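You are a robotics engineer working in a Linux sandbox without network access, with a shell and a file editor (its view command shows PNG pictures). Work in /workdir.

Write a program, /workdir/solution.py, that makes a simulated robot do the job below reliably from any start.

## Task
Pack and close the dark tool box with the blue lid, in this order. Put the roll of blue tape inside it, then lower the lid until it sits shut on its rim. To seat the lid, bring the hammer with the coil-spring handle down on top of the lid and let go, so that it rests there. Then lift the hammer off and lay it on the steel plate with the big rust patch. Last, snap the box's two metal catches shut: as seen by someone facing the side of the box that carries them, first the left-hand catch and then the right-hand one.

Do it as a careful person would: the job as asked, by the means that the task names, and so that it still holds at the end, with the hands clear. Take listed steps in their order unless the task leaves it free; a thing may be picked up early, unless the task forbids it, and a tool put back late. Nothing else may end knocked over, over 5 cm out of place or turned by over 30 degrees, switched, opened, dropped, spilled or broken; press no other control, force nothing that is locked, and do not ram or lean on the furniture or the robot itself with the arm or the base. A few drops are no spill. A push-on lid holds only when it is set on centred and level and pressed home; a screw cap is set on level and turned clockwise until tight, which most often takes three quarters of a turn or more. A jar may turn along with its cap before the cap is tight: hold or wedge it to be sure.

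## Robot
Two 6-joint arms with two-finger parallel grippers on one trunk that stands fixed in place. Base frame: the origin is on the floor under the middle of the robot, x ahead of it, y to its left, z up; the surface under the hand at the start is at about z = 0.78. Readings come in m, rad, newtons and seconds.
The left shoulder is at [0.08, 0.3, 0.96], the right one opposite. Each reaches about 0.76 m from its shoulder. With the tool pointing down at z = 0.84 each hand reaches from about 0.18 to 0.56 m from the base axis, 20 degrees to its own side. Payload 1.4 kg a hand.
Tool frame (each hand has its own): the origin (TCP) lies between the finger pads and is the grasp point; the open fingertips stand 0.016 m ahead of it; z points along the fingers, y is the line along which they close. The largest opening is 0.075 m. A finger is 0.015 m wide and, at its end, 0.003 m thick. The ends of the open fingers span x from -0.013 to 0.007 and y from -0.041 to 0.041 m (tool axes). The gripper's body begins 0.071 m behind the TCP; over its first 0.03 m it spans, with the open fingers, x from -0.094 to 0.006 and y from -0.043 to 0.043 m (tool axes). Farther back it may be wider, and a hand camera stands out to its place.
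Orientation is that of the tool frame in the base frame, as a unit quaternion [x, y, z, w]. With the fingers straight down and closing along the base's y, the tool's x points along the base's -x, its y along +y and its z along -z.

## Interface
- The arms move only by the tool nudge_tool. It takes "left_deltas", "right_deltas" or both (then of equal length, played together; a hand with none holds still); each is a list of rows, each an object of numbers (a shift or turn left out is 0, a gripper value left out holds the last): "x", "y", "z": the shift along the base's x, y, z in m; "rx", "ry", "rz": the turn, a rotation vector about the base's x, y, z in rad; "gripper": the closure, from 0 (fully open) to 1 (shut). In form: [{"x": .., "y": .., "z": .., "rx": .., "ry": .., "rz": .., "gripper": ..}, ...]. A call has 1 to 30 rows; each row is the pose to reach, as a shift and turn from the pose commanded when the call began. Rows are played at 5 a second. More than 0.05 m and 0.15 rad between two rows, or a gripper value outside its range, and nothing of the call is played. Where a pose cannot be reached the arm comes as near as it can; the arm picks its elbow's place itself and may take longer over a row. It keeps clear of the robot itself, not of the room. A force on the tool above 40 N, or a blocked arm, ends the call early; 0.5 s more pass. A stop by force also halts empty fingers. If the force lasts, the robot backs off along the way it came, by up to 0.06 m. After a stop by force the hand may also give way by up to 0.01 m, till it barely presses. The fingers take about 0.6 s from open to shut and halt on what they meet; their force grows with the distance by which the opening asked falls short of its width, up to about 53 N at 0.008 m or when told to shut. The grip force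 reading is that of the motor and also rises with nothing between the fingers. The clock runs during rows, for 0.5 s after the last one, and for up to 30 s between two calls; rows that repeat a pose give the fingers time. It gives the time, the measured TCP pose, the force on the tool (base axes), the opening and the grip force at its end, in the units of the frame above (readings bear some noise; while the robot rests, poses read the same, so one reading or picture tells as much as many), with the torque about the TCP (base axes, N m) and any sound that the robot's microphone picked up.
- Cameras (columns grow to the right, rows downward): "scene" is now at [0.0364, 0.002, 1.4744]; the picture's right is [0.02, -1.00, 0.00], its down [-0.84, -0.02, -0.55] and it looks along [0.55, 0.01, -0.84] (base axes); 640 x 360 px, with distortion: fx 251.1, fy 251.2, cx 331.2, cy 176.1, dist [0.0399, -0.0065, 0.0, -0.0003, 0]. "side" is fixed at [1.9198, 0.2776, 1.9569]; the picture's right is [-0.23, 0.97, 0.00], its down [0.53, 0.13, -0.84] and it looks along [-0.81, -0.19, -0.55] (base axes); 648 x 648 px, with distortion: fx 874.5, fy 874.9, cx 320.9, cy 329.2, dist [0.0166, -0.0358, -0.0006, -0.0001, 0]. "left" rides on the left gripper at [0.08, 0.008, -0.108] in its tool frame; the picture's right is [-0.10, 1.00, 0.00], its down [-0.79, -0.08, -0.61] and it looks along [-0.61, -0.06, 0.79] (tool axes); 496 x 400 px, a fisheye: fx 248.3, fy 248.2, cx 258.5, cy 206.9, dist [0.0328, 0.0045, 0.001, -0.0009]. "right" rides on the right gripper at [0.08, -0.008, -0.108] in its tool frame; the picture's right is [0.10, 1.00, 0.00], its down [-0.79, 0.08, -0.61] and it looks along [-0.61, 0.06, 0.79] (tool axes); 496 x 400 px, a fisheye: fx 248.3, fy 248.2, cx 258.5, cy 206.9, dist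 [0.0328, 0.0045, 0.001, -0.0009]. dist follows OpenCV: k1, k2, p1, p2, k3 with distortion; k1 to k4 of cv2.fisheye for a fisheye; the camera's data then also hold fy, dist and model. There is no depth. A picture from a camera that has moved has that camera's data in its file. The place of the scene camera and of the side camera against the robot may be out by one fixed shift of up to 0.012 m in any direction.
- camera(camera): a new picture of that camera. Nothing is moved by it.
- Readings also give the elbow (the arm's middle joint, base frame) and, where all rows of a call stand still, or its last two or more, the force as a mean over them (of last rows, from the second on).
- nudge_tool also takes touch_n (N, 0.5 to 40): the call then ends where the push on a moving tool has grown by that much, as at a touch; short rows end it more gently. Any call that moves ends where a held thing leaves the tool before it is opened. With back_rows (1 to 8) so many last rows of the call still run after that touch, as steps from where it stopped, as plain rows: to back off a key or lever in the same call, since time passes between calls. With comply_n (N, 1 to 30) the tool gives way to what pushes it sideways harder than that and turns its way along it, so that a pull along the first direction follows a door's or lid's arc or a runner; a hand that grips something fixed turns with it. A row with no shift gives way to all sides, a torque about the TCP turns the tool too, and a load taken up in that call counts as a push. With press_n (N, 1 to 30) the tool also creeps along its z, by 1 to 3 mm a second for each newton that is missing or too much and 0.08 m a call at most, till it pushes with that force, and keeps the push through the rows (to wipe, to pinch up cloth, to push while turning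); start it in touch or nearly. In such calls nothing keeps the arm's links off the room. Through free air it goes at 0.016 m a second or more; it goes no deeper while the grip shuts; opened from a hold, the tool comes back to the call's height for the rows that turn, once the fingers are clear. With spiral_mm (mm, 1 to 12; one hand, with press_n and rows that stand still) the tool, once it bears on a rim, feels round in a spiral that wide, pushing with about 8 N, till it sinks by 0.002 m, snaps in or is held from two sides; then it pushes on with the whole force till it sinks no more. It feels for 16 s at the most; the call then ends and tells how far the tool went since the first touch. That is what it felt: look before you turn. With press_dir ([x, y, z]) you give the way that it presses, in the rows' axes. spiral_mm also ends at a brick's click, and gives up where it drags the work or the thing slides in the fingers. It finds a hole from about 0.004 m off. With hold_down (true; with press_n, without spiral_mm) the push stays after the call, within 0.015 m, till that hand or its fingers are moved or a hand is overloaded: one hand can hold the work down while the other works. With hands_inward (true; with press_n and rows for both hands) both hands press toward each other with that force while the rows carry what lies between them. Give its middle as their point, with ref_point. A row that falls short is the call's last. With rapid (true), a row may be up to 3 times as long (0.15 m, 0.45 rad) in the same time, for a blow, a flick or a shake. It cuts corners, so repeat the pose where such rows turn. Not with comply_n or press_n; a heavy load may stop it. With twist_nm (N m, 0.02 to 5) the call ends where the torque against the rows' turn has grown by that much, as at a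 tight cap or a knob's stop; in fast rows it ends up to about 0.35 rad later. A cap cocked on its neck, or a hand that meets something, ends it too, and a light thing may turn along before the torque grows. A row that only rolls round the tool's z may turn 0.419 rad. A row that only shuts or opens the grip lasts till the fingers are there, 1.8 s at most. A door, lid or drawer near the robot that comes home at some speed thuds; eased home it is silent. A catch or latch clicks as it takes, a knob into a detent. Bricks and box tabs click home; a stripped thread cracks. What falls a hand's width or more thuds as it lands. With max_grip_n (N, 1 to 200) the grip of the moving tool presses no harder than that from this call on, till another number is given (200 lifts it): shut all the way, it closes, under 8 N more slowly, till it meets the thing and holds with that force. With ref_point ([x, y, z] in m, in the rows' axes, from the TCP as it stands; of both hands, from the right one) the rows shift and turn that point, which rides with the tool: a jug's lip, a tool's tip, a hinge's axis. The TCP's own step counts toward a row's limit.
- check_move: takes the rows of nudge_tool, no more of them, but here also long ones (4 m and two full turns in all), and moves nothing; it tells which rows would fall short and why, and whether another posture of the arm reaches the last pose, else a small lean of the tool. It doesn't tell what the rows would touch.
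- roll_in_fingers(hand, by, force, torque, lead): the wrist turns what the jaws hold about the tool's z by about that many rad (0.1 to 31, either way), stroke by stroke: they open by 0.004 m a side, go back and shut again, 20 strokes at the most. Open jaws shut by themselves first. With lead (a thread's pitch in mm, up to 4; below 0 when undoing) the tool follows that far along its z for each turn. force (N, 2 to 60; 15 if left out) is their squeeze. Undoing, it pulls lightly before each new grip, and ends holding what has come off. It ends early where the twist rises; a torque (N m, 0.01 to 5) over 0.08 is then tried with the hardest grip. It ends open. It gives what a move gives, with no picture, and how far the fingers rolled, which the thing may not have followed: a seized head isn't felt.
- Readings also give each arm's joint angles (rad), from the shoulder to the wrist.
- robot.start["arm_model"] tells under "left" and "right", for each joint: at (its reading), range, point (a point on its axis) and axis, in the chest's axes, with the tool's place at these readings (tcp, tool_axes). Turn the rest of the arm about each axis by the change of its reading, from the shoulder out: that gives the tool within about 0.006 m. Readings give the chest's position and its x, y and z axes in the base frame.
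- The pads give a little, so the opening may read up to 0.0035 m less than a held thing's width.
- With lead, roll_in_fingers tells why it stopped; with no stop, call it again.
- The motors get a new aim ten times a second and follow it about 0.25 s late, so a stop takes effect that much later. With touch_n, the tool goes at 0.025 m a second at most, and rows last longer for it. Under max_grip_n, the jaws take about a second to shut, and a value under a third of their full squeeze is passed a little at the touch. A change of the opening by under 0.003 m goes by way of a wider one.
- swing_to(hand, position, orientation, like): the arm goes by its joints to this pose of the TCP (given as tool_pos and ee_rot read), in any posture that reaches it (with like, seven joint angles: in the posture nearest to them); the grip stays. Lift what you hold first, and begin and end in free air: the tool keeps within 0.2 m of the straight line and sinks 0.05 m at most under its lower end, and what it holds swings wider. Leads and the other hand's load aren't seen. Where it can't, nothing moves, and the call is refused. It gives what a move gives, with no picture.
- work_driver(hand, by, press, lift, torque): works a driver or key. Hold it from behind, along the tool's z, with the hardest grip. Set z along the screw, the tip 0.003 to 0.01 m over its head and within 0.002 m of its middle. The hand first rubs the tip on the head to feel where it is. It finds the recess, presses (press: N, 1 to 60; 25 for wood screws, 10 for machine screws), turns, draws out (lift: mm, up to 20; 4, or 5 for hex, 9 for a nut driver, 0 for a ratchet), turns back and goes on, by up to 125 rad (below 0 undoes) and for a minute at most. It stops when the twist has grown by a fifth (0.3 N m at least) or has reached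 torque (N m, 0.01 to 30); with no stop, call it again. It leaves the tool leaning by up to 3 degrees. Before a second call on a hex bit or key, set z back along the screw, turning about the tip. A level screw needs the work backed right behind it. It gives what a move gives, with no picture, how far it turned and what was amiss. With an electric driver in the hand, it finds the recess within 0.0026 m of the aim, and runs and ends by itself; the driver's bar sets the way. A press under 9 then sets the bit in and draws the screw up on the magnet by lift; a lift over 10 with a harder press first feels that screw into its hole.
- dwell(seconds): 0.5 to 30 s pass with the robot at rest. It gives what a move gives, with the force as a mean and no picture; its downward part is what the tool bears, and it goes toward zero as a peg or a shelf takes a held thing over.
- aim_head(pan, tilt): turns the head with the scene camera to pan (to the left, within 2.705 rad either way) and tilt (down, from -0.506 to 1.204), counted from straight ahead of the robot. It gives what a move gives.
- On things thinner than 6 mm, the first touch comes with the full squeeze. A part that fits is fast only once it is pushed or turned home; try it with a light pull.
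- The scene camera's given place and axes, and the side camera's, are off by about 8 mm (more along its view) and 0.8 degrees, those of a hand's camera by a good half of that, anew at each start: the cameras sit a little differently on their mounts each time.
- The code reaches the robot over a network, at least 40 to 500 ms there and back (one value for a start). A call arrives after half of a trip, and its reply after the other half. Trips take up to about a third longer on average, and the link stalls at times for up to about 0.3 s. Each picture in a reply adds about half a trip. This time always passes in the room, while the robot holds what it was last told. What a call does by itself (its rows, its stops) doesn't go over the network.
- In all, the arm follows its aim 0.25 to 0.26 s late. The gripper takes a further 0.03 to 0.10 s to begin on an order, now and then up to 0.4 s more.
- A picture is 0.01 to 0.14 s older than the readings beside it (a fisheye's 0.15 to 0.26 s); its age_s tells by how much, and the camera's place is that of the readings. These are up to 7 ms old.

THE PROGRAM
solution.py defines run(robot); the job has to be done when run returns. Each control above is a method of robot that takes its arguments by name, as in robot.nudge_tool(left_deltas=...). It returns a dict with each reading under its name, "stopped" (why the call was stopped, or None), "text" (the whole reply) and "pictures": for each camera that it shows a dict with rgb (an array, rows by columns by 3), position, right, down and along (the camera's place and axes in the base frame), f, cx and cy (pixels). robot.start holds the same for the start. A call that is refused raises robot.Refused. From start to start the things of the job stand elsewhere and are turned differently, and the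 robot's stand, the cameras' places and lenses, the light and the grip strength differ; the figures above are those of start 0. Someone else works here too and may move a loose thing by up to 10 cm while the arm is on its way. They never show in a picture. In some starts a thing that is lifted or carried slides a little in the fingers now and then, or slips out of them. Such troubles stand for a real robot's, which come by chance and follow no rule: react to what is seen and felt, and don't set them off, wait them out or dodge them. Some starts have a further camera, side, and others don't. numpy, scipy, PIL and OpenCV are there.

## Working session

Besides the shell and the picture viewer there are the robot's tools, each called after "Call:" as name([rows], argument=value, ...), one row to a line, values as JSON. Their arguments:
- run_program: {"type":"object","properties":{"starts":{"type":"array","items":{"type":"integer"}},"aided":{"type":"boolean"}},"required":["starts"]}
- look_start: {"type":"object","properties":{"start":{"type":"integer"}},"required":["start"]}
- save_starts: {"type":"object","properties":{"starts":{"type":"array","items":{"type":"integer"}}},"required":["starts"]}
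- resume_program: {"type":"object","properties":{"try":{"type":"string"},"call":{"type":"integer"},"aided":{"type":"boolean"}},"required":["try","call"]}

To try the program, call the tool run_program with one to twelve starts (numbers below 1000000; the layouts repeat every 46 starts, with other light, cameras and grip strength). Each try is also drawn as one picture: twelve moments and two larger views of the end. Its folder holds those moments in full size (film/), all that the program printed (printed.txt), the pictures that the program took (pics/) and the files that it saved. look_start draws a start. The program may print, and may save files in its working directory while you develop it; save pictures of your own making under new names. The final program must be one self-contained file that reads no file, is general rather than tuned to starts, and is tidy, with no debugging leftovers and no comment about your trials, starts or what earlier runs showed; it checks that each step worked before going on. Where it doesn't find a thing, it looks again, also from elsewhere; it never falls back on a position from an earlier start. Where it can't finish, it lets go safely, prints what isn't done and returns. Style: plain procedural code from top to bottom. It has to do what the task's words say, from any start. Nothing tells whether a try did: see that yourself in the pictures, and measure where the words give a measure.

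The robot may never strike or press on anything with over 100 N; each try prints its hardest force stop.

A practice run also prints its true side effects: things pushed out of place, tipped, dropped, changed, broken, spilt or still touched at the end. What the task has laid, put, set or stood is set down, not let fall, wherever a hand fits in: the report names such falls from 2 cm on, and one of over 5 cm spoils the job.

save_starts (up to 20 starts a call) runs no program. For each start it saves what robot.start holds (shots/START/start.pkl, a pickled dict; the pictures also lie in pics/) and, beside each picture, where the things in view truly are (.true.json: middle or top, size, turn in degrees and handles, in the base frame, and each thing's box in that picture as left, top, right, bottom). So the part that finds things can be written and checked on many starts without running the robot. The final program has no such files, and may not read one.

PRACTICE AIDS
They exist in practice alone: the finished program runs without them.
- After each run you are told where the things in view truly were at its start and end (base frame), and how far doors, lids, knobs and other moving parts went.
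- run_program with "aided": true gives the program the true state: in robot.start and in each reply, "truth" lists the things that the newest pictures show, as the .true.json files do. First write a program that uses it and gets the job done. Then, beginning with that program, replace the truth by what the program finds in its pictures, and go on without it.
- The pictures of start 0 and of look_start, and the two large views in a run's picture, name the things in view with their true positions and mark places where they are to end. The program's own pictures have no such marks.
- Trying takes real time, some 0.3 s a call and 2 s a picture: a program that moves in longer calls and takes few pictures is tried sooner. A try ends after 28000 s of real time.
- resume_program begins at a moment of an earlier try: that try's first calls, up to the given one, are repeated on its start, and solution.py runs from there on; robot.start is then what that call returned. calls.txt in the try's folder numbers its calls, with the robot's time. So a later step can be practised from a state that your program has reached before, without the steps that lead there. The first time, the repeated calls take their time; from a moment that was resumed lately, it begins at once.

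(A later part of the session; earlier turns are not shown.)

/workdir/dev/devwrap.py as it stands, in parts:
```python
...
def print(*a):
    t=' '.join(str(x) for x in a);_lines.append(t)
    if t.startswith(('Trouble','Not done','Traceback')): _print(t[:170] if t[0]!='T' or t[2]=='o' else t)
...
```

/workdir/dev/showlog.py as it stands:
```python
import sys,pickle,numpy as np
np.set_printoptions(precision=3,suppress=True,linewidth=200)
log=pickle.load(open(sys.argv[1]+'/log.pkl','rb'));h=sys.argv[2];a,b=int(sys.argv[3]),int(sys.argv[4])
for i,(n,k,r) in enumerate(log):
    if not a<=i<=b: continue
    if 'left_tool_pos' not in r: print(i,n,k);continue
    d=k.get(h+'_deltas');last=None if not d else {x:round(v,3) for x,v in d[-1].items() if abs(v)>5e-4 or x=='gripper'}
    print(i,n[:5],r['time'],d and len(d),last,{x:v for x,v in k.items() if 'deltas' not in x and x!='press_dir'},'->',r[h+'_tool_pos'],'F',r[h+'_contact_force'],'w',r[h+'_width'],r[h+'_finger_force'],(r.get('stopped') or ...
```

View /workdir/dev/m0.png

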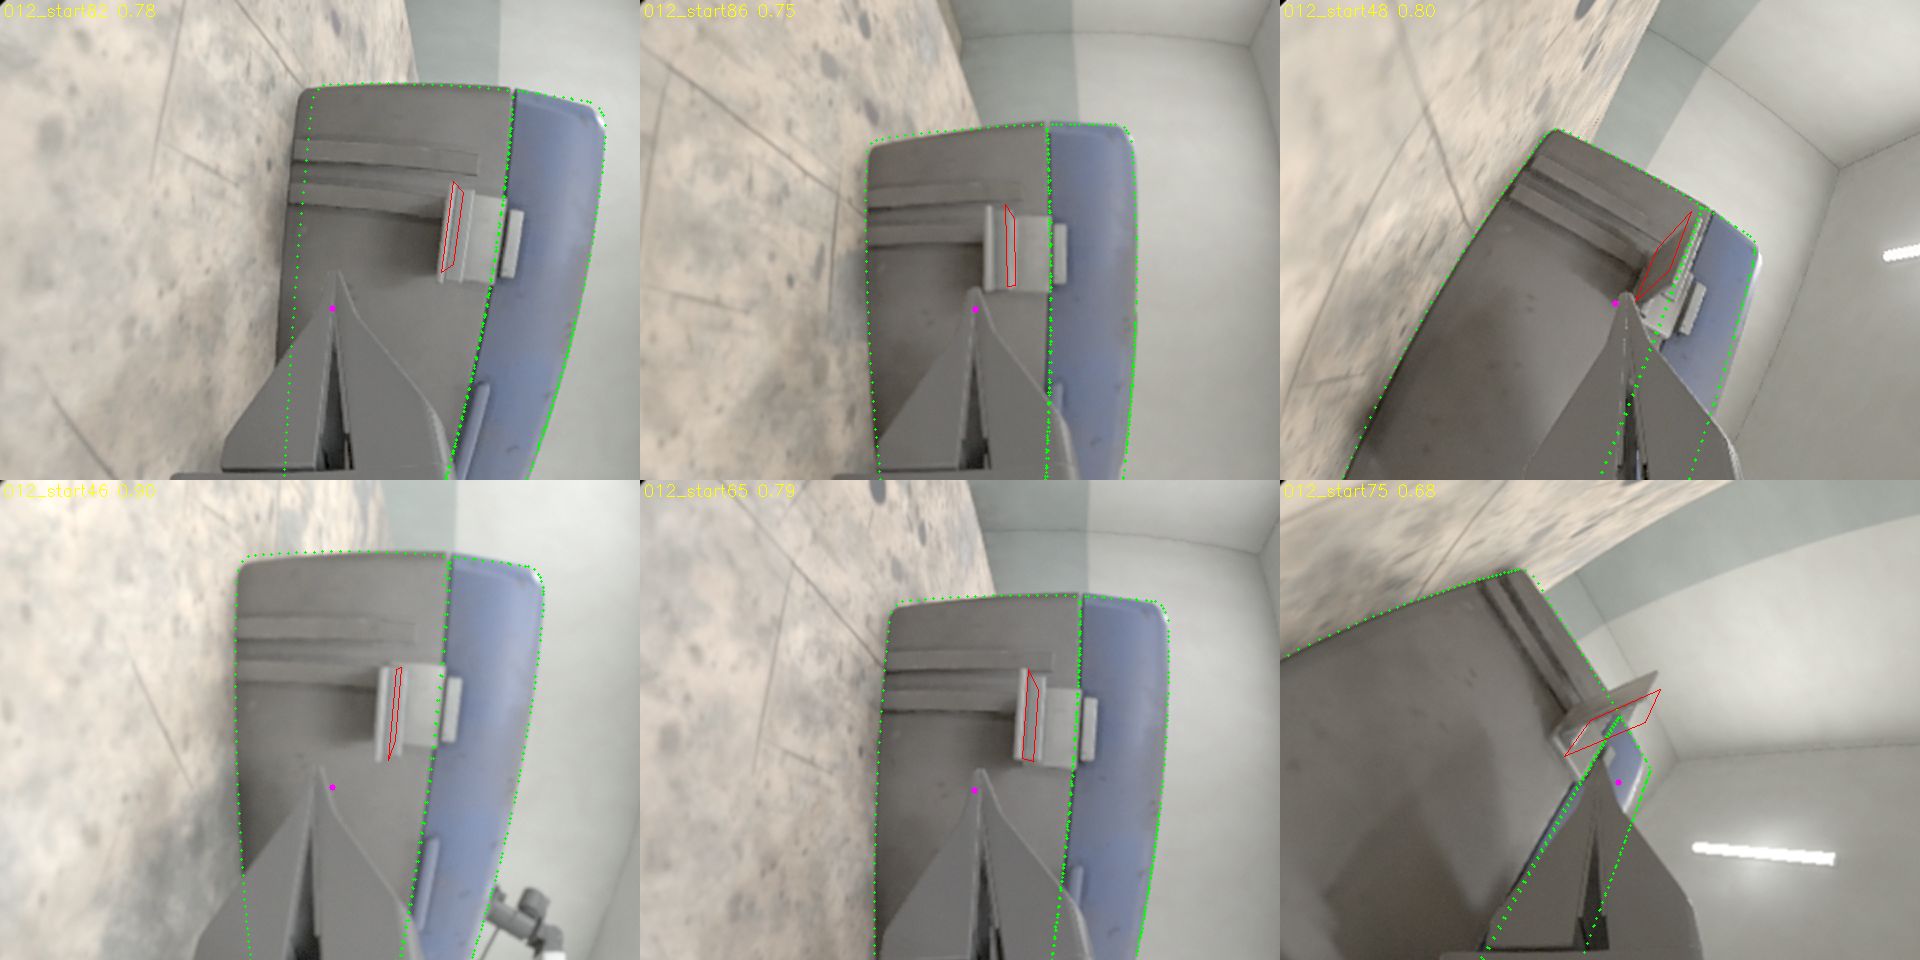

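```bash
cd /workdir; cat > dev/moves.py <<'E'
"moves.py rundirs: calls in which things moved without being held"
import sys,pickle,numpy as np
for path in sys.argv[1:]:
    log=pickle.load(open(path+'/log.pkl','rb'));P={};out=[]
    for i,(n,k,r) in enumerate(log):
        for t in r.get('truth',[]):
            nm=t['name']
            if nm not in('tool box','rusty base plate','masking tape','chipping hammer'): continue
            c=np.array(t['centre'])
            if nm in P:
                d=c-P[nm][0];held=nm in('masking tape','chipping hammer') and 'left_width' in r and any(0.003<r[h+'_width']<0.03 and np.linalg.norm(np.array(r[h+'_tool_pos'])-c)<0.12 for h in('left','right'))
                if np.linalg.norm(d)>0.004 and not held and not P[nm][2]: out.append('#%d(%s,%d rows,since #%d) %s %s'%(i,'L' if 'left_deltas' in k else 'R' if 'right_deltas' in k else n,len(k.get('left_deltas',k.get('right_deltas',[]))),P[nm][1],nm.split()[-1],(d*1000).astype(int).tolist()))
            else: held=False
            P[nm]=(c,i,held)
    print(path.split('/')[-1],'; '.join(out[:8]))
E
python3 dev/moves.py runs/012*; python3 dev/showlog.py runs/012_start89 right 86 91 | cut -c1-220
```

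```text
012_start46 
012_start48 
012_start49 
012_start65 #19(R,1 rows,since #18) tape [5, -2, 0]; #32(R,5 rows,since #31) tape [-5, -4, 0]
012_start75 #29(L,4 rows,since #28) tape [-6, 1, 0]; #43(R,8 rows,since #42) tape [-11, -9, 0]; #43(R,8 rows,since #42) box [-11, -9, 0]; #142(L,7 rows,since #141) tape [1, -4, 0]; #142(L,7 rows,since #141) box [1, -4, 0]; #144(L,4 rows,since #143) tape [-1, -3, 0]; #144(L,4 rows,since #143) box [-1, -3, 0]; #146(L,5 rows,since #145) tape [-4, -9, 0]
012_start82 #145(L,5 rows,since #144) tape [4, -5, 0]; #145(L,5 rows,since #144) box [3, -5, 0]
012_start86 #32(R,5 rows,since #31) tape [-5, 0, 0]; #172(L,5 rows,since #171) tape [2, -8, 0]; #172(L,5 rows,since #171) box [2, -8, 0]
012_start89 #43(R,21 rows,since #42) tape [-9, -3, 0]; #43(R,21 rows,since #42) box [-9, -4, 0]; #90(R,22 rows,since #89) tape [48, -72, 0]; #90(R,22 rows,since #89) box [41, -63, 0]; #154(L,7 rows,since #153) tape [7, -8, 0]; #154(L,7 rows,since #153) box [9, -10, 0]
86 camera {'camera': 'scene'}
87 nudge 210.0 1 {'gripper': 0.467} {'max_grip_n': 200} -> [0.2145, -0.5135, 1.0274] F [1.3, -1.3, 1.4] w 0.0398 0.1  
88 nudge 215.5 21 {'x': 0.188, 'y': 0.544, 'z': -0.15, 'rx': -0.039, 'ry': -0.353, 'rz': 1.848} {} -> [0.4055, 0.0301, 0.8851] F [0.0, 0.4, 3.5] w 0.0398 0.1  
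89 camera {'camera': 'right'}
90 nudge 222.9 22 {'x': -0.191, 'y': -0.546, 'z': 0.135, 'rx': 0.032, 'ry': 0.397, 'rz': -1.833} {} -> [0.2145, -0.5195, 1.0129] F [1.1, -1.3, 1.9] w 0.0398 0.0  
91 camera {'camera': 'scene'}
```

```bash
cd /workdir/dev; wc -l src/*; cat src/10_head.py src/20_arm.py src/30_pictures.py
```

```text
  143 src/10_head.py
  102 src/20_arm.py
  172 src/30_pictures.py
  242 src/35_things.py
  197 src/50_motion.py
  230 src/60_plans.py
   83 src/70_finding.py
  204 src/80_steps.py
 1373 total
"""Pack the tool box, shut its lid, seat the lid with the hammer, lay the hammer on the rusty plate, snap the catches.

A thing's pose is (x, y, z, yaw) in the base frame, z being the height of what it stands on. The box's own x runs along
its length, away from the robot, and its y points to the side with the catches. All that is known of the room is kept
in one dict, `w`.
"""
import itertools
from functools import partial

import cv2
import numpy as np
from scipy.spatial import ConvexHull
from scipy.spatial.transform import Rotation

# The things of the job, in m and rad.
BENCH = 0.78
CLUTTER_TOP = BENCH + 0.05
BOX_HALF = np.array([0.199, 0.102])
BOX_HEIGHT = 0.123
BOX_FLOOR = 0.004
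HINGE = np.array([0.0, -0.106, 0.124])
LID_OPEN, LID_AJAR = np.radians([105, 84])
LID_HEIGHT, LID_BEVEL = 0.054, 0.006
BAR = np.array([0.0, 0.106, 0.069])               # middle of the lid's carrying bar, from the hinge
BAR_HALF = np.array([0.07, 0.011])
CATCH_PIVOTS = {"left": np.array([0.112, 0.111, 0.102]), "right": np.array([-0.112, 0.111, 0.102])}
CATCH_LENGTH, CATCH_WIDTH = 0.046, 0.04
TAPE_OUTER, TAPE_CORE, TAPE_INNER, TAPE_HEIGHT = 0.056, 0.041, 0.038, 0.025
HEAD_AT, HEAD_HALF, HEAD_RADIUS = 0.133, 0.066, 0.009    # along the hammer from its middle, towards the head
COIL_FROM, COIL_TO, COIL_RADIUS = -0.142, -0.008, 0.0145
SHAFT_RADIUS, SHAFT_HEIGHT, HAMMER_SLOPE = 0.0042, 0.012, 0.03
BALANCE_AT = 0.036
PLATE_HALF, PLATE_HEIGHT = np.array([0.08, 0.06]), 0.008

# The robot.
HANDS = ("left", "right")
ARM_ROOT = {"left": np.array([0.06, 0.3, 0.96]), "right": np.array([0.06, -0.3, 0.96])}
STAND, STAND_HALF = np.array([0.04, 0, 0.85]), np.array([0.12, 0.42, 0.042])
ROOT_OFFSET, UPPER_ARM, FOREARM, FOREARM_KINK, WRIST_LINK, PALM, CRANK = 0.02, 0.264, 0.2523, 0.24, 0.074, 0.1663, 0.044
JOINT_LOW = np.array([-2.5, -1.53, 0.0, -1.536, -1.53, -2.06])
JOINT_HIGH = np.array([2.5, 2.05, 3.05, 1.536, 1.53, 2.06])
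PARKED = {"left": np.array([0.95, -0.25, 1.9, 1.05, 0, 0]), "right": np.array([-0.95, -0.25, 1.9, 1.05, 0, 0])}
FULL_OPENING = 0.075
FINGERTIP = 0.016
CAMERA = np.array([0.087, 0, -0.117])
HOLD_LOW, HOLD_HIGH = [-1, -0.3, -0.6, 0.005], [1, 0.85, 0.6, 0.07]
STANDOFF = 0.06
OPENING = {"tape": 0.05, "hammer": 0.04}          # of the fingers on their way to a thing
THICKNESS = {"tape": 0.018, "hammer": 0.009}      # as the fingers read it
CATCH_STROKE = np.array([[24, -24], [24, -6], [20, 8], [15, 18], [10, 24], [5, 27], [0, 28]]) / 1000   # out and up from its pivot
FINGER_CORNERS = [(0.005, 0.001, 0.016), (-0.01, 0.001, 0.016), (0.005, 0.0, -0.07), (0.005, 0.026, -0.066),
                  (-0.09, 0.0, -0.066), (-0.09, 0.024, -0.066)]

X, Y, Z = np.eye(3)
DOWN = np.diag([-1.0, 1.0, -1.0])                 # the tool with its fingers down and its camera towards -x


class Unfinished(Exception):
    """A step can't be done."""


# ---------------------------------------------------------------- geometry

def turn(axis, angle):
    """Rotation matrices about one axis of the frame (0, 1 or 2), for any shape of angle."""
    angle = np.asarray(angle, float)
    i, j = (axis + 1) % 3, (axis + 2) % 3
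    rot = np.zeros(angle.shape + (3, 3))
    rot[..., axis, axis] = 1
    rot[..., i, i] = rot[..., j, j] = np.cos(angle)
    rot[..., j, i] = np.sin(angle)
    rot[..., i, j] = -np.sin(angle)
    return rot


def apply(rot, vector):
    return np.einsum("...ij,...j->...i", rot, vector)


def to_base(pose, point):
    """A point of a thing's own frame, in the base frame."""
    return pose[..., :3] + apply(turn(2, pose[..., 3]), point)


def within(pose, place):
    """A pose given in a thing's own frame, in the base frame."""
    return np.concatenate([to_base(pose, place[..., :3]), pose[3] + place[..., 3:]], -1)


def to_own(pose, point):
    return apply(turn(2, -pose[..., 3]), point - pose[..., :3])


def on_lid(angle, point):
    """A point of the lid (counted from the hinge), in the box's frame."""
    return HINGE + apply(turn(0, angle), point)


def length(vector):
    return np.sqrt(np.einsum("...i,...i->...", vector, vector))


def unit(vector):
    return vector / (length(vector)[..., None] + 1e-12)


def excess(value):
    return np.maximum(value, 0)


def wrap(angle):
    return (angle + np.pi) % (2 * np.pi) - np.pi


def stack(*parts):
    return np.stack(np.broadcast_arrays(*parts), -1).astype(float)


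def ring(radius, height, count=24):
    angle = np.linspace(0, 2 * np.pi, count, endpoint=False)
    return stack(radius * np.cos(angle), radius * np.sin(angle), height)


def minimise(cost, low, high, size=60, rounds=40, first=600, guess=None):
    """Differential evolution within bounds; cost maps rows of parameters to their costs. Gives the best row and cost."""
    rng = np.random.default_rng(0)
    low, high = np.asarray(low, float), np.asarray(high, float)
    rows = rng.uniform(low, high, (first, len(low)))
    if guess is not None:
        rows[0] = np.clip(guess, low, high)
    costs = np.concatenate([cost(rows[i:i + 300]) for i in range(0, first, 300)])
    keep = np.argsort(costs)[:size]
    rows, costs = rows[keep], costs[keep]
    for _ in range(rounds):
        leaders = np.argsort(costs)[rng.integers(0, max(size // 6, 2), size)]
        step = rng.uniform(0.35, 0.85, (size, 1))
        trial = rows + step * (rows[leaders] - rows + rows[rng.permutation(size)] - rows[rng.permutation(size)])
        trial = np.clip(np.where(rng.random(rows.shape) < 0.9, trial, rows), low, high)
        new = cost(trial)
        better = new < costs
        rows[better], costs[better] = trial[better], new[better]
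    return rows[costs.argmin()], costs.min()


# ---------------------------------------------------------------- the arms

def arm_frames(hand, q):
    """Places of the joints and pose of the tool for joint angles q, which are counted alike for both arms."""
    out = stack(np.cos(q[..., 0]), np.sin(q[..., 0]), 0)
    side = stack(-np.sin(q[..., 0]), np.cos(q[..., 0]), 0)

    def heading(angle):
        return np.sin(angle)[..., None] * out + np.cos(angle)[..., None] * Z

    pitch = np.cumsum(q[..., 1:4], -1)
    shoulder = ARM_ROOT[hand] + ROOT_OFFSET * out
    elbow = shoulder + UPPER_ARM * heading(pitch[..., 0])
    knuckle = elbow + FOREARM * heading(pitch[..., 1] - FOREARM_KINK)
    wrist = knuckle + WRIST_LINK * heading(pitch[..., 2])
    outer = heading(pitch[..., 2] - np.pi / 2)
    along = np.cos(q[..., 4:5]) * heading(pitch[..., 2]) + np.sin(q[..., 4:5]) * side
    rot = np.stack([-outer, np.cross(outer, along), along], -1) @ turn(2, q[..., 5])
    tcp = wrist + apply(rot, np.array([CRANK, 0, PALM]))
    return {"shoulder": shoulder, "elbow": elbow, "crest": elbow + 0.06 * heading(pitch[..., 1] - np.pi / 2),
            "knuckle": knuckle, "wrist": wrist, "motor": wrist + 0.065 * outer, "tcp": tcp, "rot": rot}


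def joint_angles(hand, tcp, rot):
    """Joint angles for poses of the tool, and the reach that the arm has to spare there (below 0: too far)."""
    wrist = tcp - apply(rot, np.array([CRANK, 0, PALM])) - ARM_ROOT[hand]
    swing = np.arctan2(wrist[..., 1], wrist[..., 0])
    local = turn(2, -swing) @ rot
    yaw = np.arcsin(np.clip(local[..., 1, 2], -1, 1))
    pitch = np.arctan2(local[..., 0, 2], local[..., 2, 2]) % (2 * np.pi)
    inner = stack(np.cos(pitch), 0, -np.sin(pitch))
    roll = np.arctan2(-np.sum(local[..., 1] * inner, -1), np.sum(local[..., 0] * inner, -1))
    out = np.hypot(wrist[..., 0], wrist[..., 1]) - ROOT_OFFSET - WRIST_LINK * np.sin(pitch)
    up = wrist[..., 2] - WRIST_LINK * np.cos(pitch)
    span = np.hypot(out, up)
    bend = np.arccos(np.clip((span ** 2 - UPPER_ARM ** 2 - FOREARM ** 2) / (2 * UPPER_ARM * FOREARM), -1, 1))
    lift = np.arctan2(out, up) - np.arctan2(FOREARM * np.sin(bend), UPPER_ARM + FOREARM * np.cos(bend))
    elbow = bend + FOREARM_KINK
    return stack(swing, lift, elbow, pitch - lift - elbow, yaw, roll), UPPER_ARM + FOREARM - span


def finger_balls(opening):
    """The two fingers as balls (x, y, z, radius) in the tool's frame."""
    one = np.array([[-0.003, 0.001, 0.009, 0.007], [-0.008, 0.002, -0.007, 0.010], [-0.004, 0.006, -0.03, 0.011],
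                    [-0.028, 0.003, -0.028, 0.009], [-0.005, 0.011, -0.058, 0.013], [-0.033, 0.011, -0.056, 0.013],
                    [-0.058, 0.010, -0.058, 0.012], [-0.086, 0.011, -0.067, 0.012]]) + [0, opening / 2, 0, 0]
    return np.vstack([one, one * [1, -1, 1, 1]])


def tool_balls(opening):
    """Fingers, the gripper's body, and the camera on its stalk."""
    plate = [[x, y, -0.086, 0.017] for x in (-0.008, -0.044, -0.08) for y in (-0.029, 0.029)]
    barrel = [[-CRANK, 0, -0.115, 0.031], [-CRANK, 0, -0.148, 0.031], [-0.086, 0, -0.112, 0.02]]
    camera = [[0.087, 0, -0.117, 0.022], [0.05, 0, -0.12, 0.012], [0.015, 0, -0.12, 0.012]]
    return np.vstack([finger_balls(opening), plate, barrel, camera])


def arm_balls(hand, q, balls):
    """Centres and radii of the whole arm as balls: first those that ride with the tool, then the links."""
    f = arm_frames(hand, q)
    tool = f["tcp"][..., None, :] + balls[:, :3] @ np.swapaxes(f["rot"], -1, -2)
    links = [f["wrist"], f["motor"], f["knuckle"], f["elbow"], f["crest"]]
    links += [f["crest"] + k * (f["knuckle"] - f["crest"]) for k in (0.2, 0.4, 0.6, 0.8)]
    links += [f["shoulder"] + k * (f["elbow"] - f["shoulder"]) for k in (0.4, 0.6, 0.8)]
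    radii = np.r_[balls[:, 3], 0.038, 0.046, 0.042, 0.046, [0.04] * 8]
    return np.concatenate([tool, np.stack(links, -2)], -2), radii


def hammer_line():
    """Five points each along the hammer's coil, shaft and head."""
    return np.r_[stack(np.linspace(COIL_FROM, COIL_TO - 0.02, 5), 0, SHAFT_HEIGHT),
                 stack(np.linspace(COIL_TO - 0.01, HEAD_AT, 5), 0, SHAFT_HEIGHT),
                 stack(HEAD_AT, np.linspace(-HEAD_HALF, HEAD_HALF, 5), HEAD_RADIUS)]


def load_balls(w, hand):
    """What a hand holds, as groups of balls in its tool's frame."""
    if w["held"] is None or w["held"][0] != hand:
        return []
    _, name, (point, rot) = w["held"]
    if name == "tape":
        groups = [(ring(0.045, TAPE_HEIGHT / 2, 10), 0.02)]
    else:
        groups = zip(np.split(hammer_line(), [5, 10]), (COIL_RADIUS + 0.003, SHAFT_RADIUS + 0.003, HEAD_RADIUS + 0.005))
    return [np.c_[(own - point) @ rot, np.full(len(own), radius)] for own, radius in groups]


def tool_pose(w, hand):
    reading = w["reading"]
    return np.array(reading[hand + "_tool_pos"]), Rotation.from_quat(reading[hand + "_ee_rot"]).as_matrix()


def joints_now(w, hand):
    swing, lift, _, elbow, pitch, yaw, roll = w["reading"][hand + "_joint angles"]
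    mirror = -1 if hand == "left" else 1
    return np.array([mirror * swing, lift, elbow, pitch, mirror * (np.pi / 2 - yaw), mirror * roll])


def opening_now(w, hand):
    return w["reading"][hand + "_width"]


# ---------------------------------------------------------------- pictures

def project(pic, points):
    """Pixels of points in the base frame; what lies too far off the axis is put outside the picture."""
    local = (points - pic["position"]) @ np.stack([pic["right"], pic["down"], pic["along"]], -1)
    x, y, z = local[..., 0], local[..., 1], local[..., 2]
    k, off = pic["dist"], np.hypot(x, y) + 1e-9
    if pic["model"] == "fisheye":
        angle = np.minimum(np.arctan2(off, z), 1.7)
        sq = angle * angle
        radius = angle * (1 + sq * (k[0] + sq * (k[1] + sq * (k[2] + sq * k[3]))))
    else:
        slope = np.minimum(off / np.maximum(z, 1e-6), 2.6)
        sq = slope * slope
        radius = slope * (1 + sq * (k[0] + sq * (k[1] + sq * k[4])))
    return np.stack([pic["cx"] + pic["f"] * radius * x / off, pic["cy"] + pic["fy"] * radius * y / off], -1)


def sample(image, pixels):
    """Values of an image at pixels of any shape; 0 outside."""
    grid = pixels.reshape(-1, pixels.shape[-2], 2).astype(np.float32)
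    return cv2.remap(image, grid, None, cv2.INTER_LINEAR).reshape(pixels.shape[:-1] + image.shape[2:])


def cover(pic, mask, centres, radii):
    """Blank the hull of some balls out of a mask."""
    ray = unit(centres - pic["position"])
    across = unit(np.cross(ray, pic["down"] + 0.01))
    angle = np.linspace(0, 2 * np.pi, 10, endpoint=False)[:, None, None]
    rim = centres + radii[:, None] * (np.cos(angle) * across + np.sin(angle) * np.cross(ray, across))
    ahead = ray @ pic["along"] > 0.1
    if ahead.any():
        cv2.fillConvexPoly(mask, cv2.convexHull(project(pic, rim[:, ahead]).reshape(-1, 2).astype(np.int32)), 0)


def prepare(w, name, pic):
    """Add to a picture its cues (brightness, blueness, redness, roughness) and the mask of what the robot leaves free."""
    pic = dict(pic, name=name, position=pic["position"] + (name == "scene") * w["drift"])
    pic["pivot"] = tool_pose(w, name)[0] if name in HANDS else pic["position"]
    rgb = pic["rgb"].astype(np.float32)
    free = np.full(rgb.shape[:2], 1, np.uint8)
    if pic["model"] == "fisheye":
        rows, cols = np.indices(free.shape)
        free[np.hypot(cols - pic["cx"], rows - pic["cy"]) > 1.06 * pic["f"]] = 0
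    for hand in HANDS:
        centres, radii = arm_balls(hand, joints_now(w, hand), tool_balls(opening_now(w, hand)))
        tcp, rot = tool_pose(w, hand)
        for balls in load_balls(w, hand):
            cover(pic, free, tcp + balls[:, :3] @ rot.T, balls[:, 3])
        if hand == name:
            half = opening_now(w, hand) / 2
            finger = np.array([[x, half + y, z] for x, y, z in FINGER_CORNERS])
            body = np.array([[x, y, z] for x in (0.006, -0.09) for y in (-0.046, 0.046) for z in (-0.064, -0.16)])
            for part in (finger, finger * [1, -1, 1], body):
                cover(pic, free, tcp + part @ rot.T, np.full(len(part), 0.0045))
        else:
            for group in (range(25), range(25, 28), [23, 28, 29, 30], [30, 31, 32, 33], [31, 37, 38, 39]):
                cover(pic, free, centres[group], radii[group] + 0.008)
    if name == "scene":
        cover(pic, free, STAND + STAND_HALF * np.array(list(itertools.product((-1, 1), repeat=3))), np.full(8, 0.015))
    red, green, blue = np.log(cv2.GaussianBlur(rgb, (0, 0), 0.8) + 6).transpose(2, 0, 1)
    bright = np.log(rgb.mean(2) + 6)
    smooth = cv2.GaussianBlur(bright, (0, 0), 3) if name in HANDS else cv2.medianBlur(bright, 5)
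    rough = cv2.GaussianBlur(np.abs(bright - smooth), (0, 0), 2 if name in HANDS else 1.2)
    pic["cues"] = np.dstack([bright, blue - red, red - green, rough])
    pic["free"] = free.astype(np.float32)
    return pic


def look(w, name):
    return prepare(w, name, w["robot"].camera(camera=name)["pictures"][name])


def slab(half, rings, corner):
    """Vertices of a rounded rectangular solid; rings lists (height, inset)."""
    angles = np.radians(np.arange(0, 360, 90)[:, None] + [0, 45, 90])
    signs = np.array([[1, 1], [-1, 1], [-1, -1], [1, -1]])[:, None]
    return np.vstack([np.c_[(signs * (half - inset - corner) + corner * stack(np.cos(angles), np.sin(angles)))
                            .reshape(-1, 2), np.full(12, height)] for height, inset in rings])


def hidden(eye, points, vertices):
    """Which points lie behind a convex solid, seen from the eye."""
    planes = ConvexHull(vertices).equations
    start = planes[:, :3] @ eye + planes[:, 3] + 0.001
    rate = (points - eye) @ planes[:, :3].T
    cross = -start / np.where(np.abs(rate) < 1e-9, 1e-9, rate)
    enter = np.where(rate < 0, cross, 0).max(-1)
    leave = np.where(rate >= 0, cross, 1).min(-1)
    return enter < np.minimum(leave, 0.99)


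def contrast(bright=0.0, blue=0.0, red=0.0, rough=0.0, reverse=-1.0):
    """How the cues should rise across an edge, going outward, and how much a fall counts as an edge too."""
    return np.array([bright, blue, red, rough, reverse])


def strew(eye, starts, ends, middle, expected, step):
    """Points along lines, a set angle apart from the eye. Rows: point, outward direction, expected contrast."""
    rows = [np.zeros((0, 11))]
    for a, b in zip(starts, ends):
        outward = unit(np.cross(a - eye, b - eye))
        outward = outward * np.sign(outward @ (a - middle))
        count = round(length(unit(a - eye) - unit(b - eye)) / step)
        points = a + (np.arange(count)[:, None] + 0.5) / max(count, 1) * (b - a)
        rows.append(np.c_[points, np.tile(np.r_[outward, expected], (count, 1))])
    return np.vstack(rows)


def outline(eye, vertices, expected, step):
    """Edge rows round a convex solid as the eye sees it."""
    hull = ConvexHull(vertices)
    facing = hull.equations[:, :3] @ eye + hull.equations[:, 3] > 0
    face, corner = np.nonzero(facing[:, None] & ~facing[hull.neighbors])
    starts, ends = (vertices[hull.simplices[face, (corner + k) % 3]] for k in (1, 2))
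    return strew(eye, starts, ends, vertices.mean(0), expected, step)


def visible(eye, edges, solids):
    for vertices in solids:
        edges = edges[~hidden(eye, edges[:, :3], vertices)]
    return edges


def place_in_view(pic, pose, points, change):
    """Pixels of a thing's points when its pose (x, y, yaw) and the camera's (height, turn) are changed."""
    rot = Rotation.from_rotvec(-change[:, 4:]).as_matrix()
    origin = pose[:3] + change[:, :3] * [1, 1, -1] - pic["pivot"]
    own = points @ np.swapaxes(rot @ turn(2, pose[3] + change[:, 3]), -1, -2)
    return project(pic, own + (apply(rot, origin) + pic["pivot"])[:, None])


def fit_edges(pic, pose, edges_of, shift, twist):
    """Fit a thing's edges to a picture, letting the camera be somewhat off too.

    shift and twist tell how well the pose is known. Gives the pose, its share of edges that are met, and the change.
    From a hand's camera the pose is the one that the hand must aim for, so its height takes up the hand's own error.
    """
    lean = 0.045 if pic["name"] in HANDS else 0.01
    doubt = np.array([shift, shift, 0.006, twist, lean, lean, lean])
    change, reach, score = np.zeros(7), 2.5 * doubt, 0.0
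    for blur in (7, 3.5, 1.4) if pic["name"] in HANDS else (4, 2, 1.1):
        seen = pose + change[:4] * [1, 1, -1, 1]
        eye = pic["pivot"] + Rotation.from_rotvec(change[4:]).apply(pic["position"] - pic["pivot"])
        edges = edges_of(to_own(seen, eye), 5 / pic["f"])
        here = place_in_view(pic, pose, edges[:, :3], change[None])[0]
        normal = unit(place_in_view(pic, pose, edges[:, :3] + 0.001 * edges[:, 3:6], change[None])[0] - here)
        keep = sample(pic["free"], here) > 0.9
        if keep.sum() < 25:
            return pose, 0.0, change
        edges, normal = edges[keep], normal[keep]
        weight = cv2.GaussianBlur(pic["free"], (0, 0), blur)[..., None] + 1e-3
        smooth = cv2.GaussianBlur(pic["cues"] * pic["free"][..., None], (0, 0), blur) / weight
        slopes = np.dstack([np.gradient(smooth, axis=1), np.gradient(smooth, axis=0)])
        slopes = (slopes * 2.5 * blur * pic["free"][..., None]).astype(np.float32)
        mix = np.c_[normal[:, :1] * edges[:, 6:10], normal[:, 1:] * edges[:, 6:10]]

        def support(changes):
            step = np.einsum("nki,ki->nk", sample(slopes, place_in_view(pic, pose, edges[:, :3], changes)), mix)
            step = np.maximum(step, -edges[:, 10] * step)
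            return step / np.sqrt(step * step + 0.3 ** 2)

        def cost(changes):
            return -support(changes).sum(-1) * 150 / max(len(edges), 100) + 0.5 * np.sum((changes / doubt) ** 2, -1)

        change = minimise(cost, change - reach, change + reach, 50, 40, guess=change)[0]
        reach = np.minimum(reach, [0.015, 0.015, 0.008, 0.06, 0.04, 0.04, 0.04])
        score = float(np.mean(support(change[None]) > 0.35))
    found = pose + change[:4] * [1, 1, -1 if pic["name"] in HANDS else 0, 1]
    return found, score, change
```

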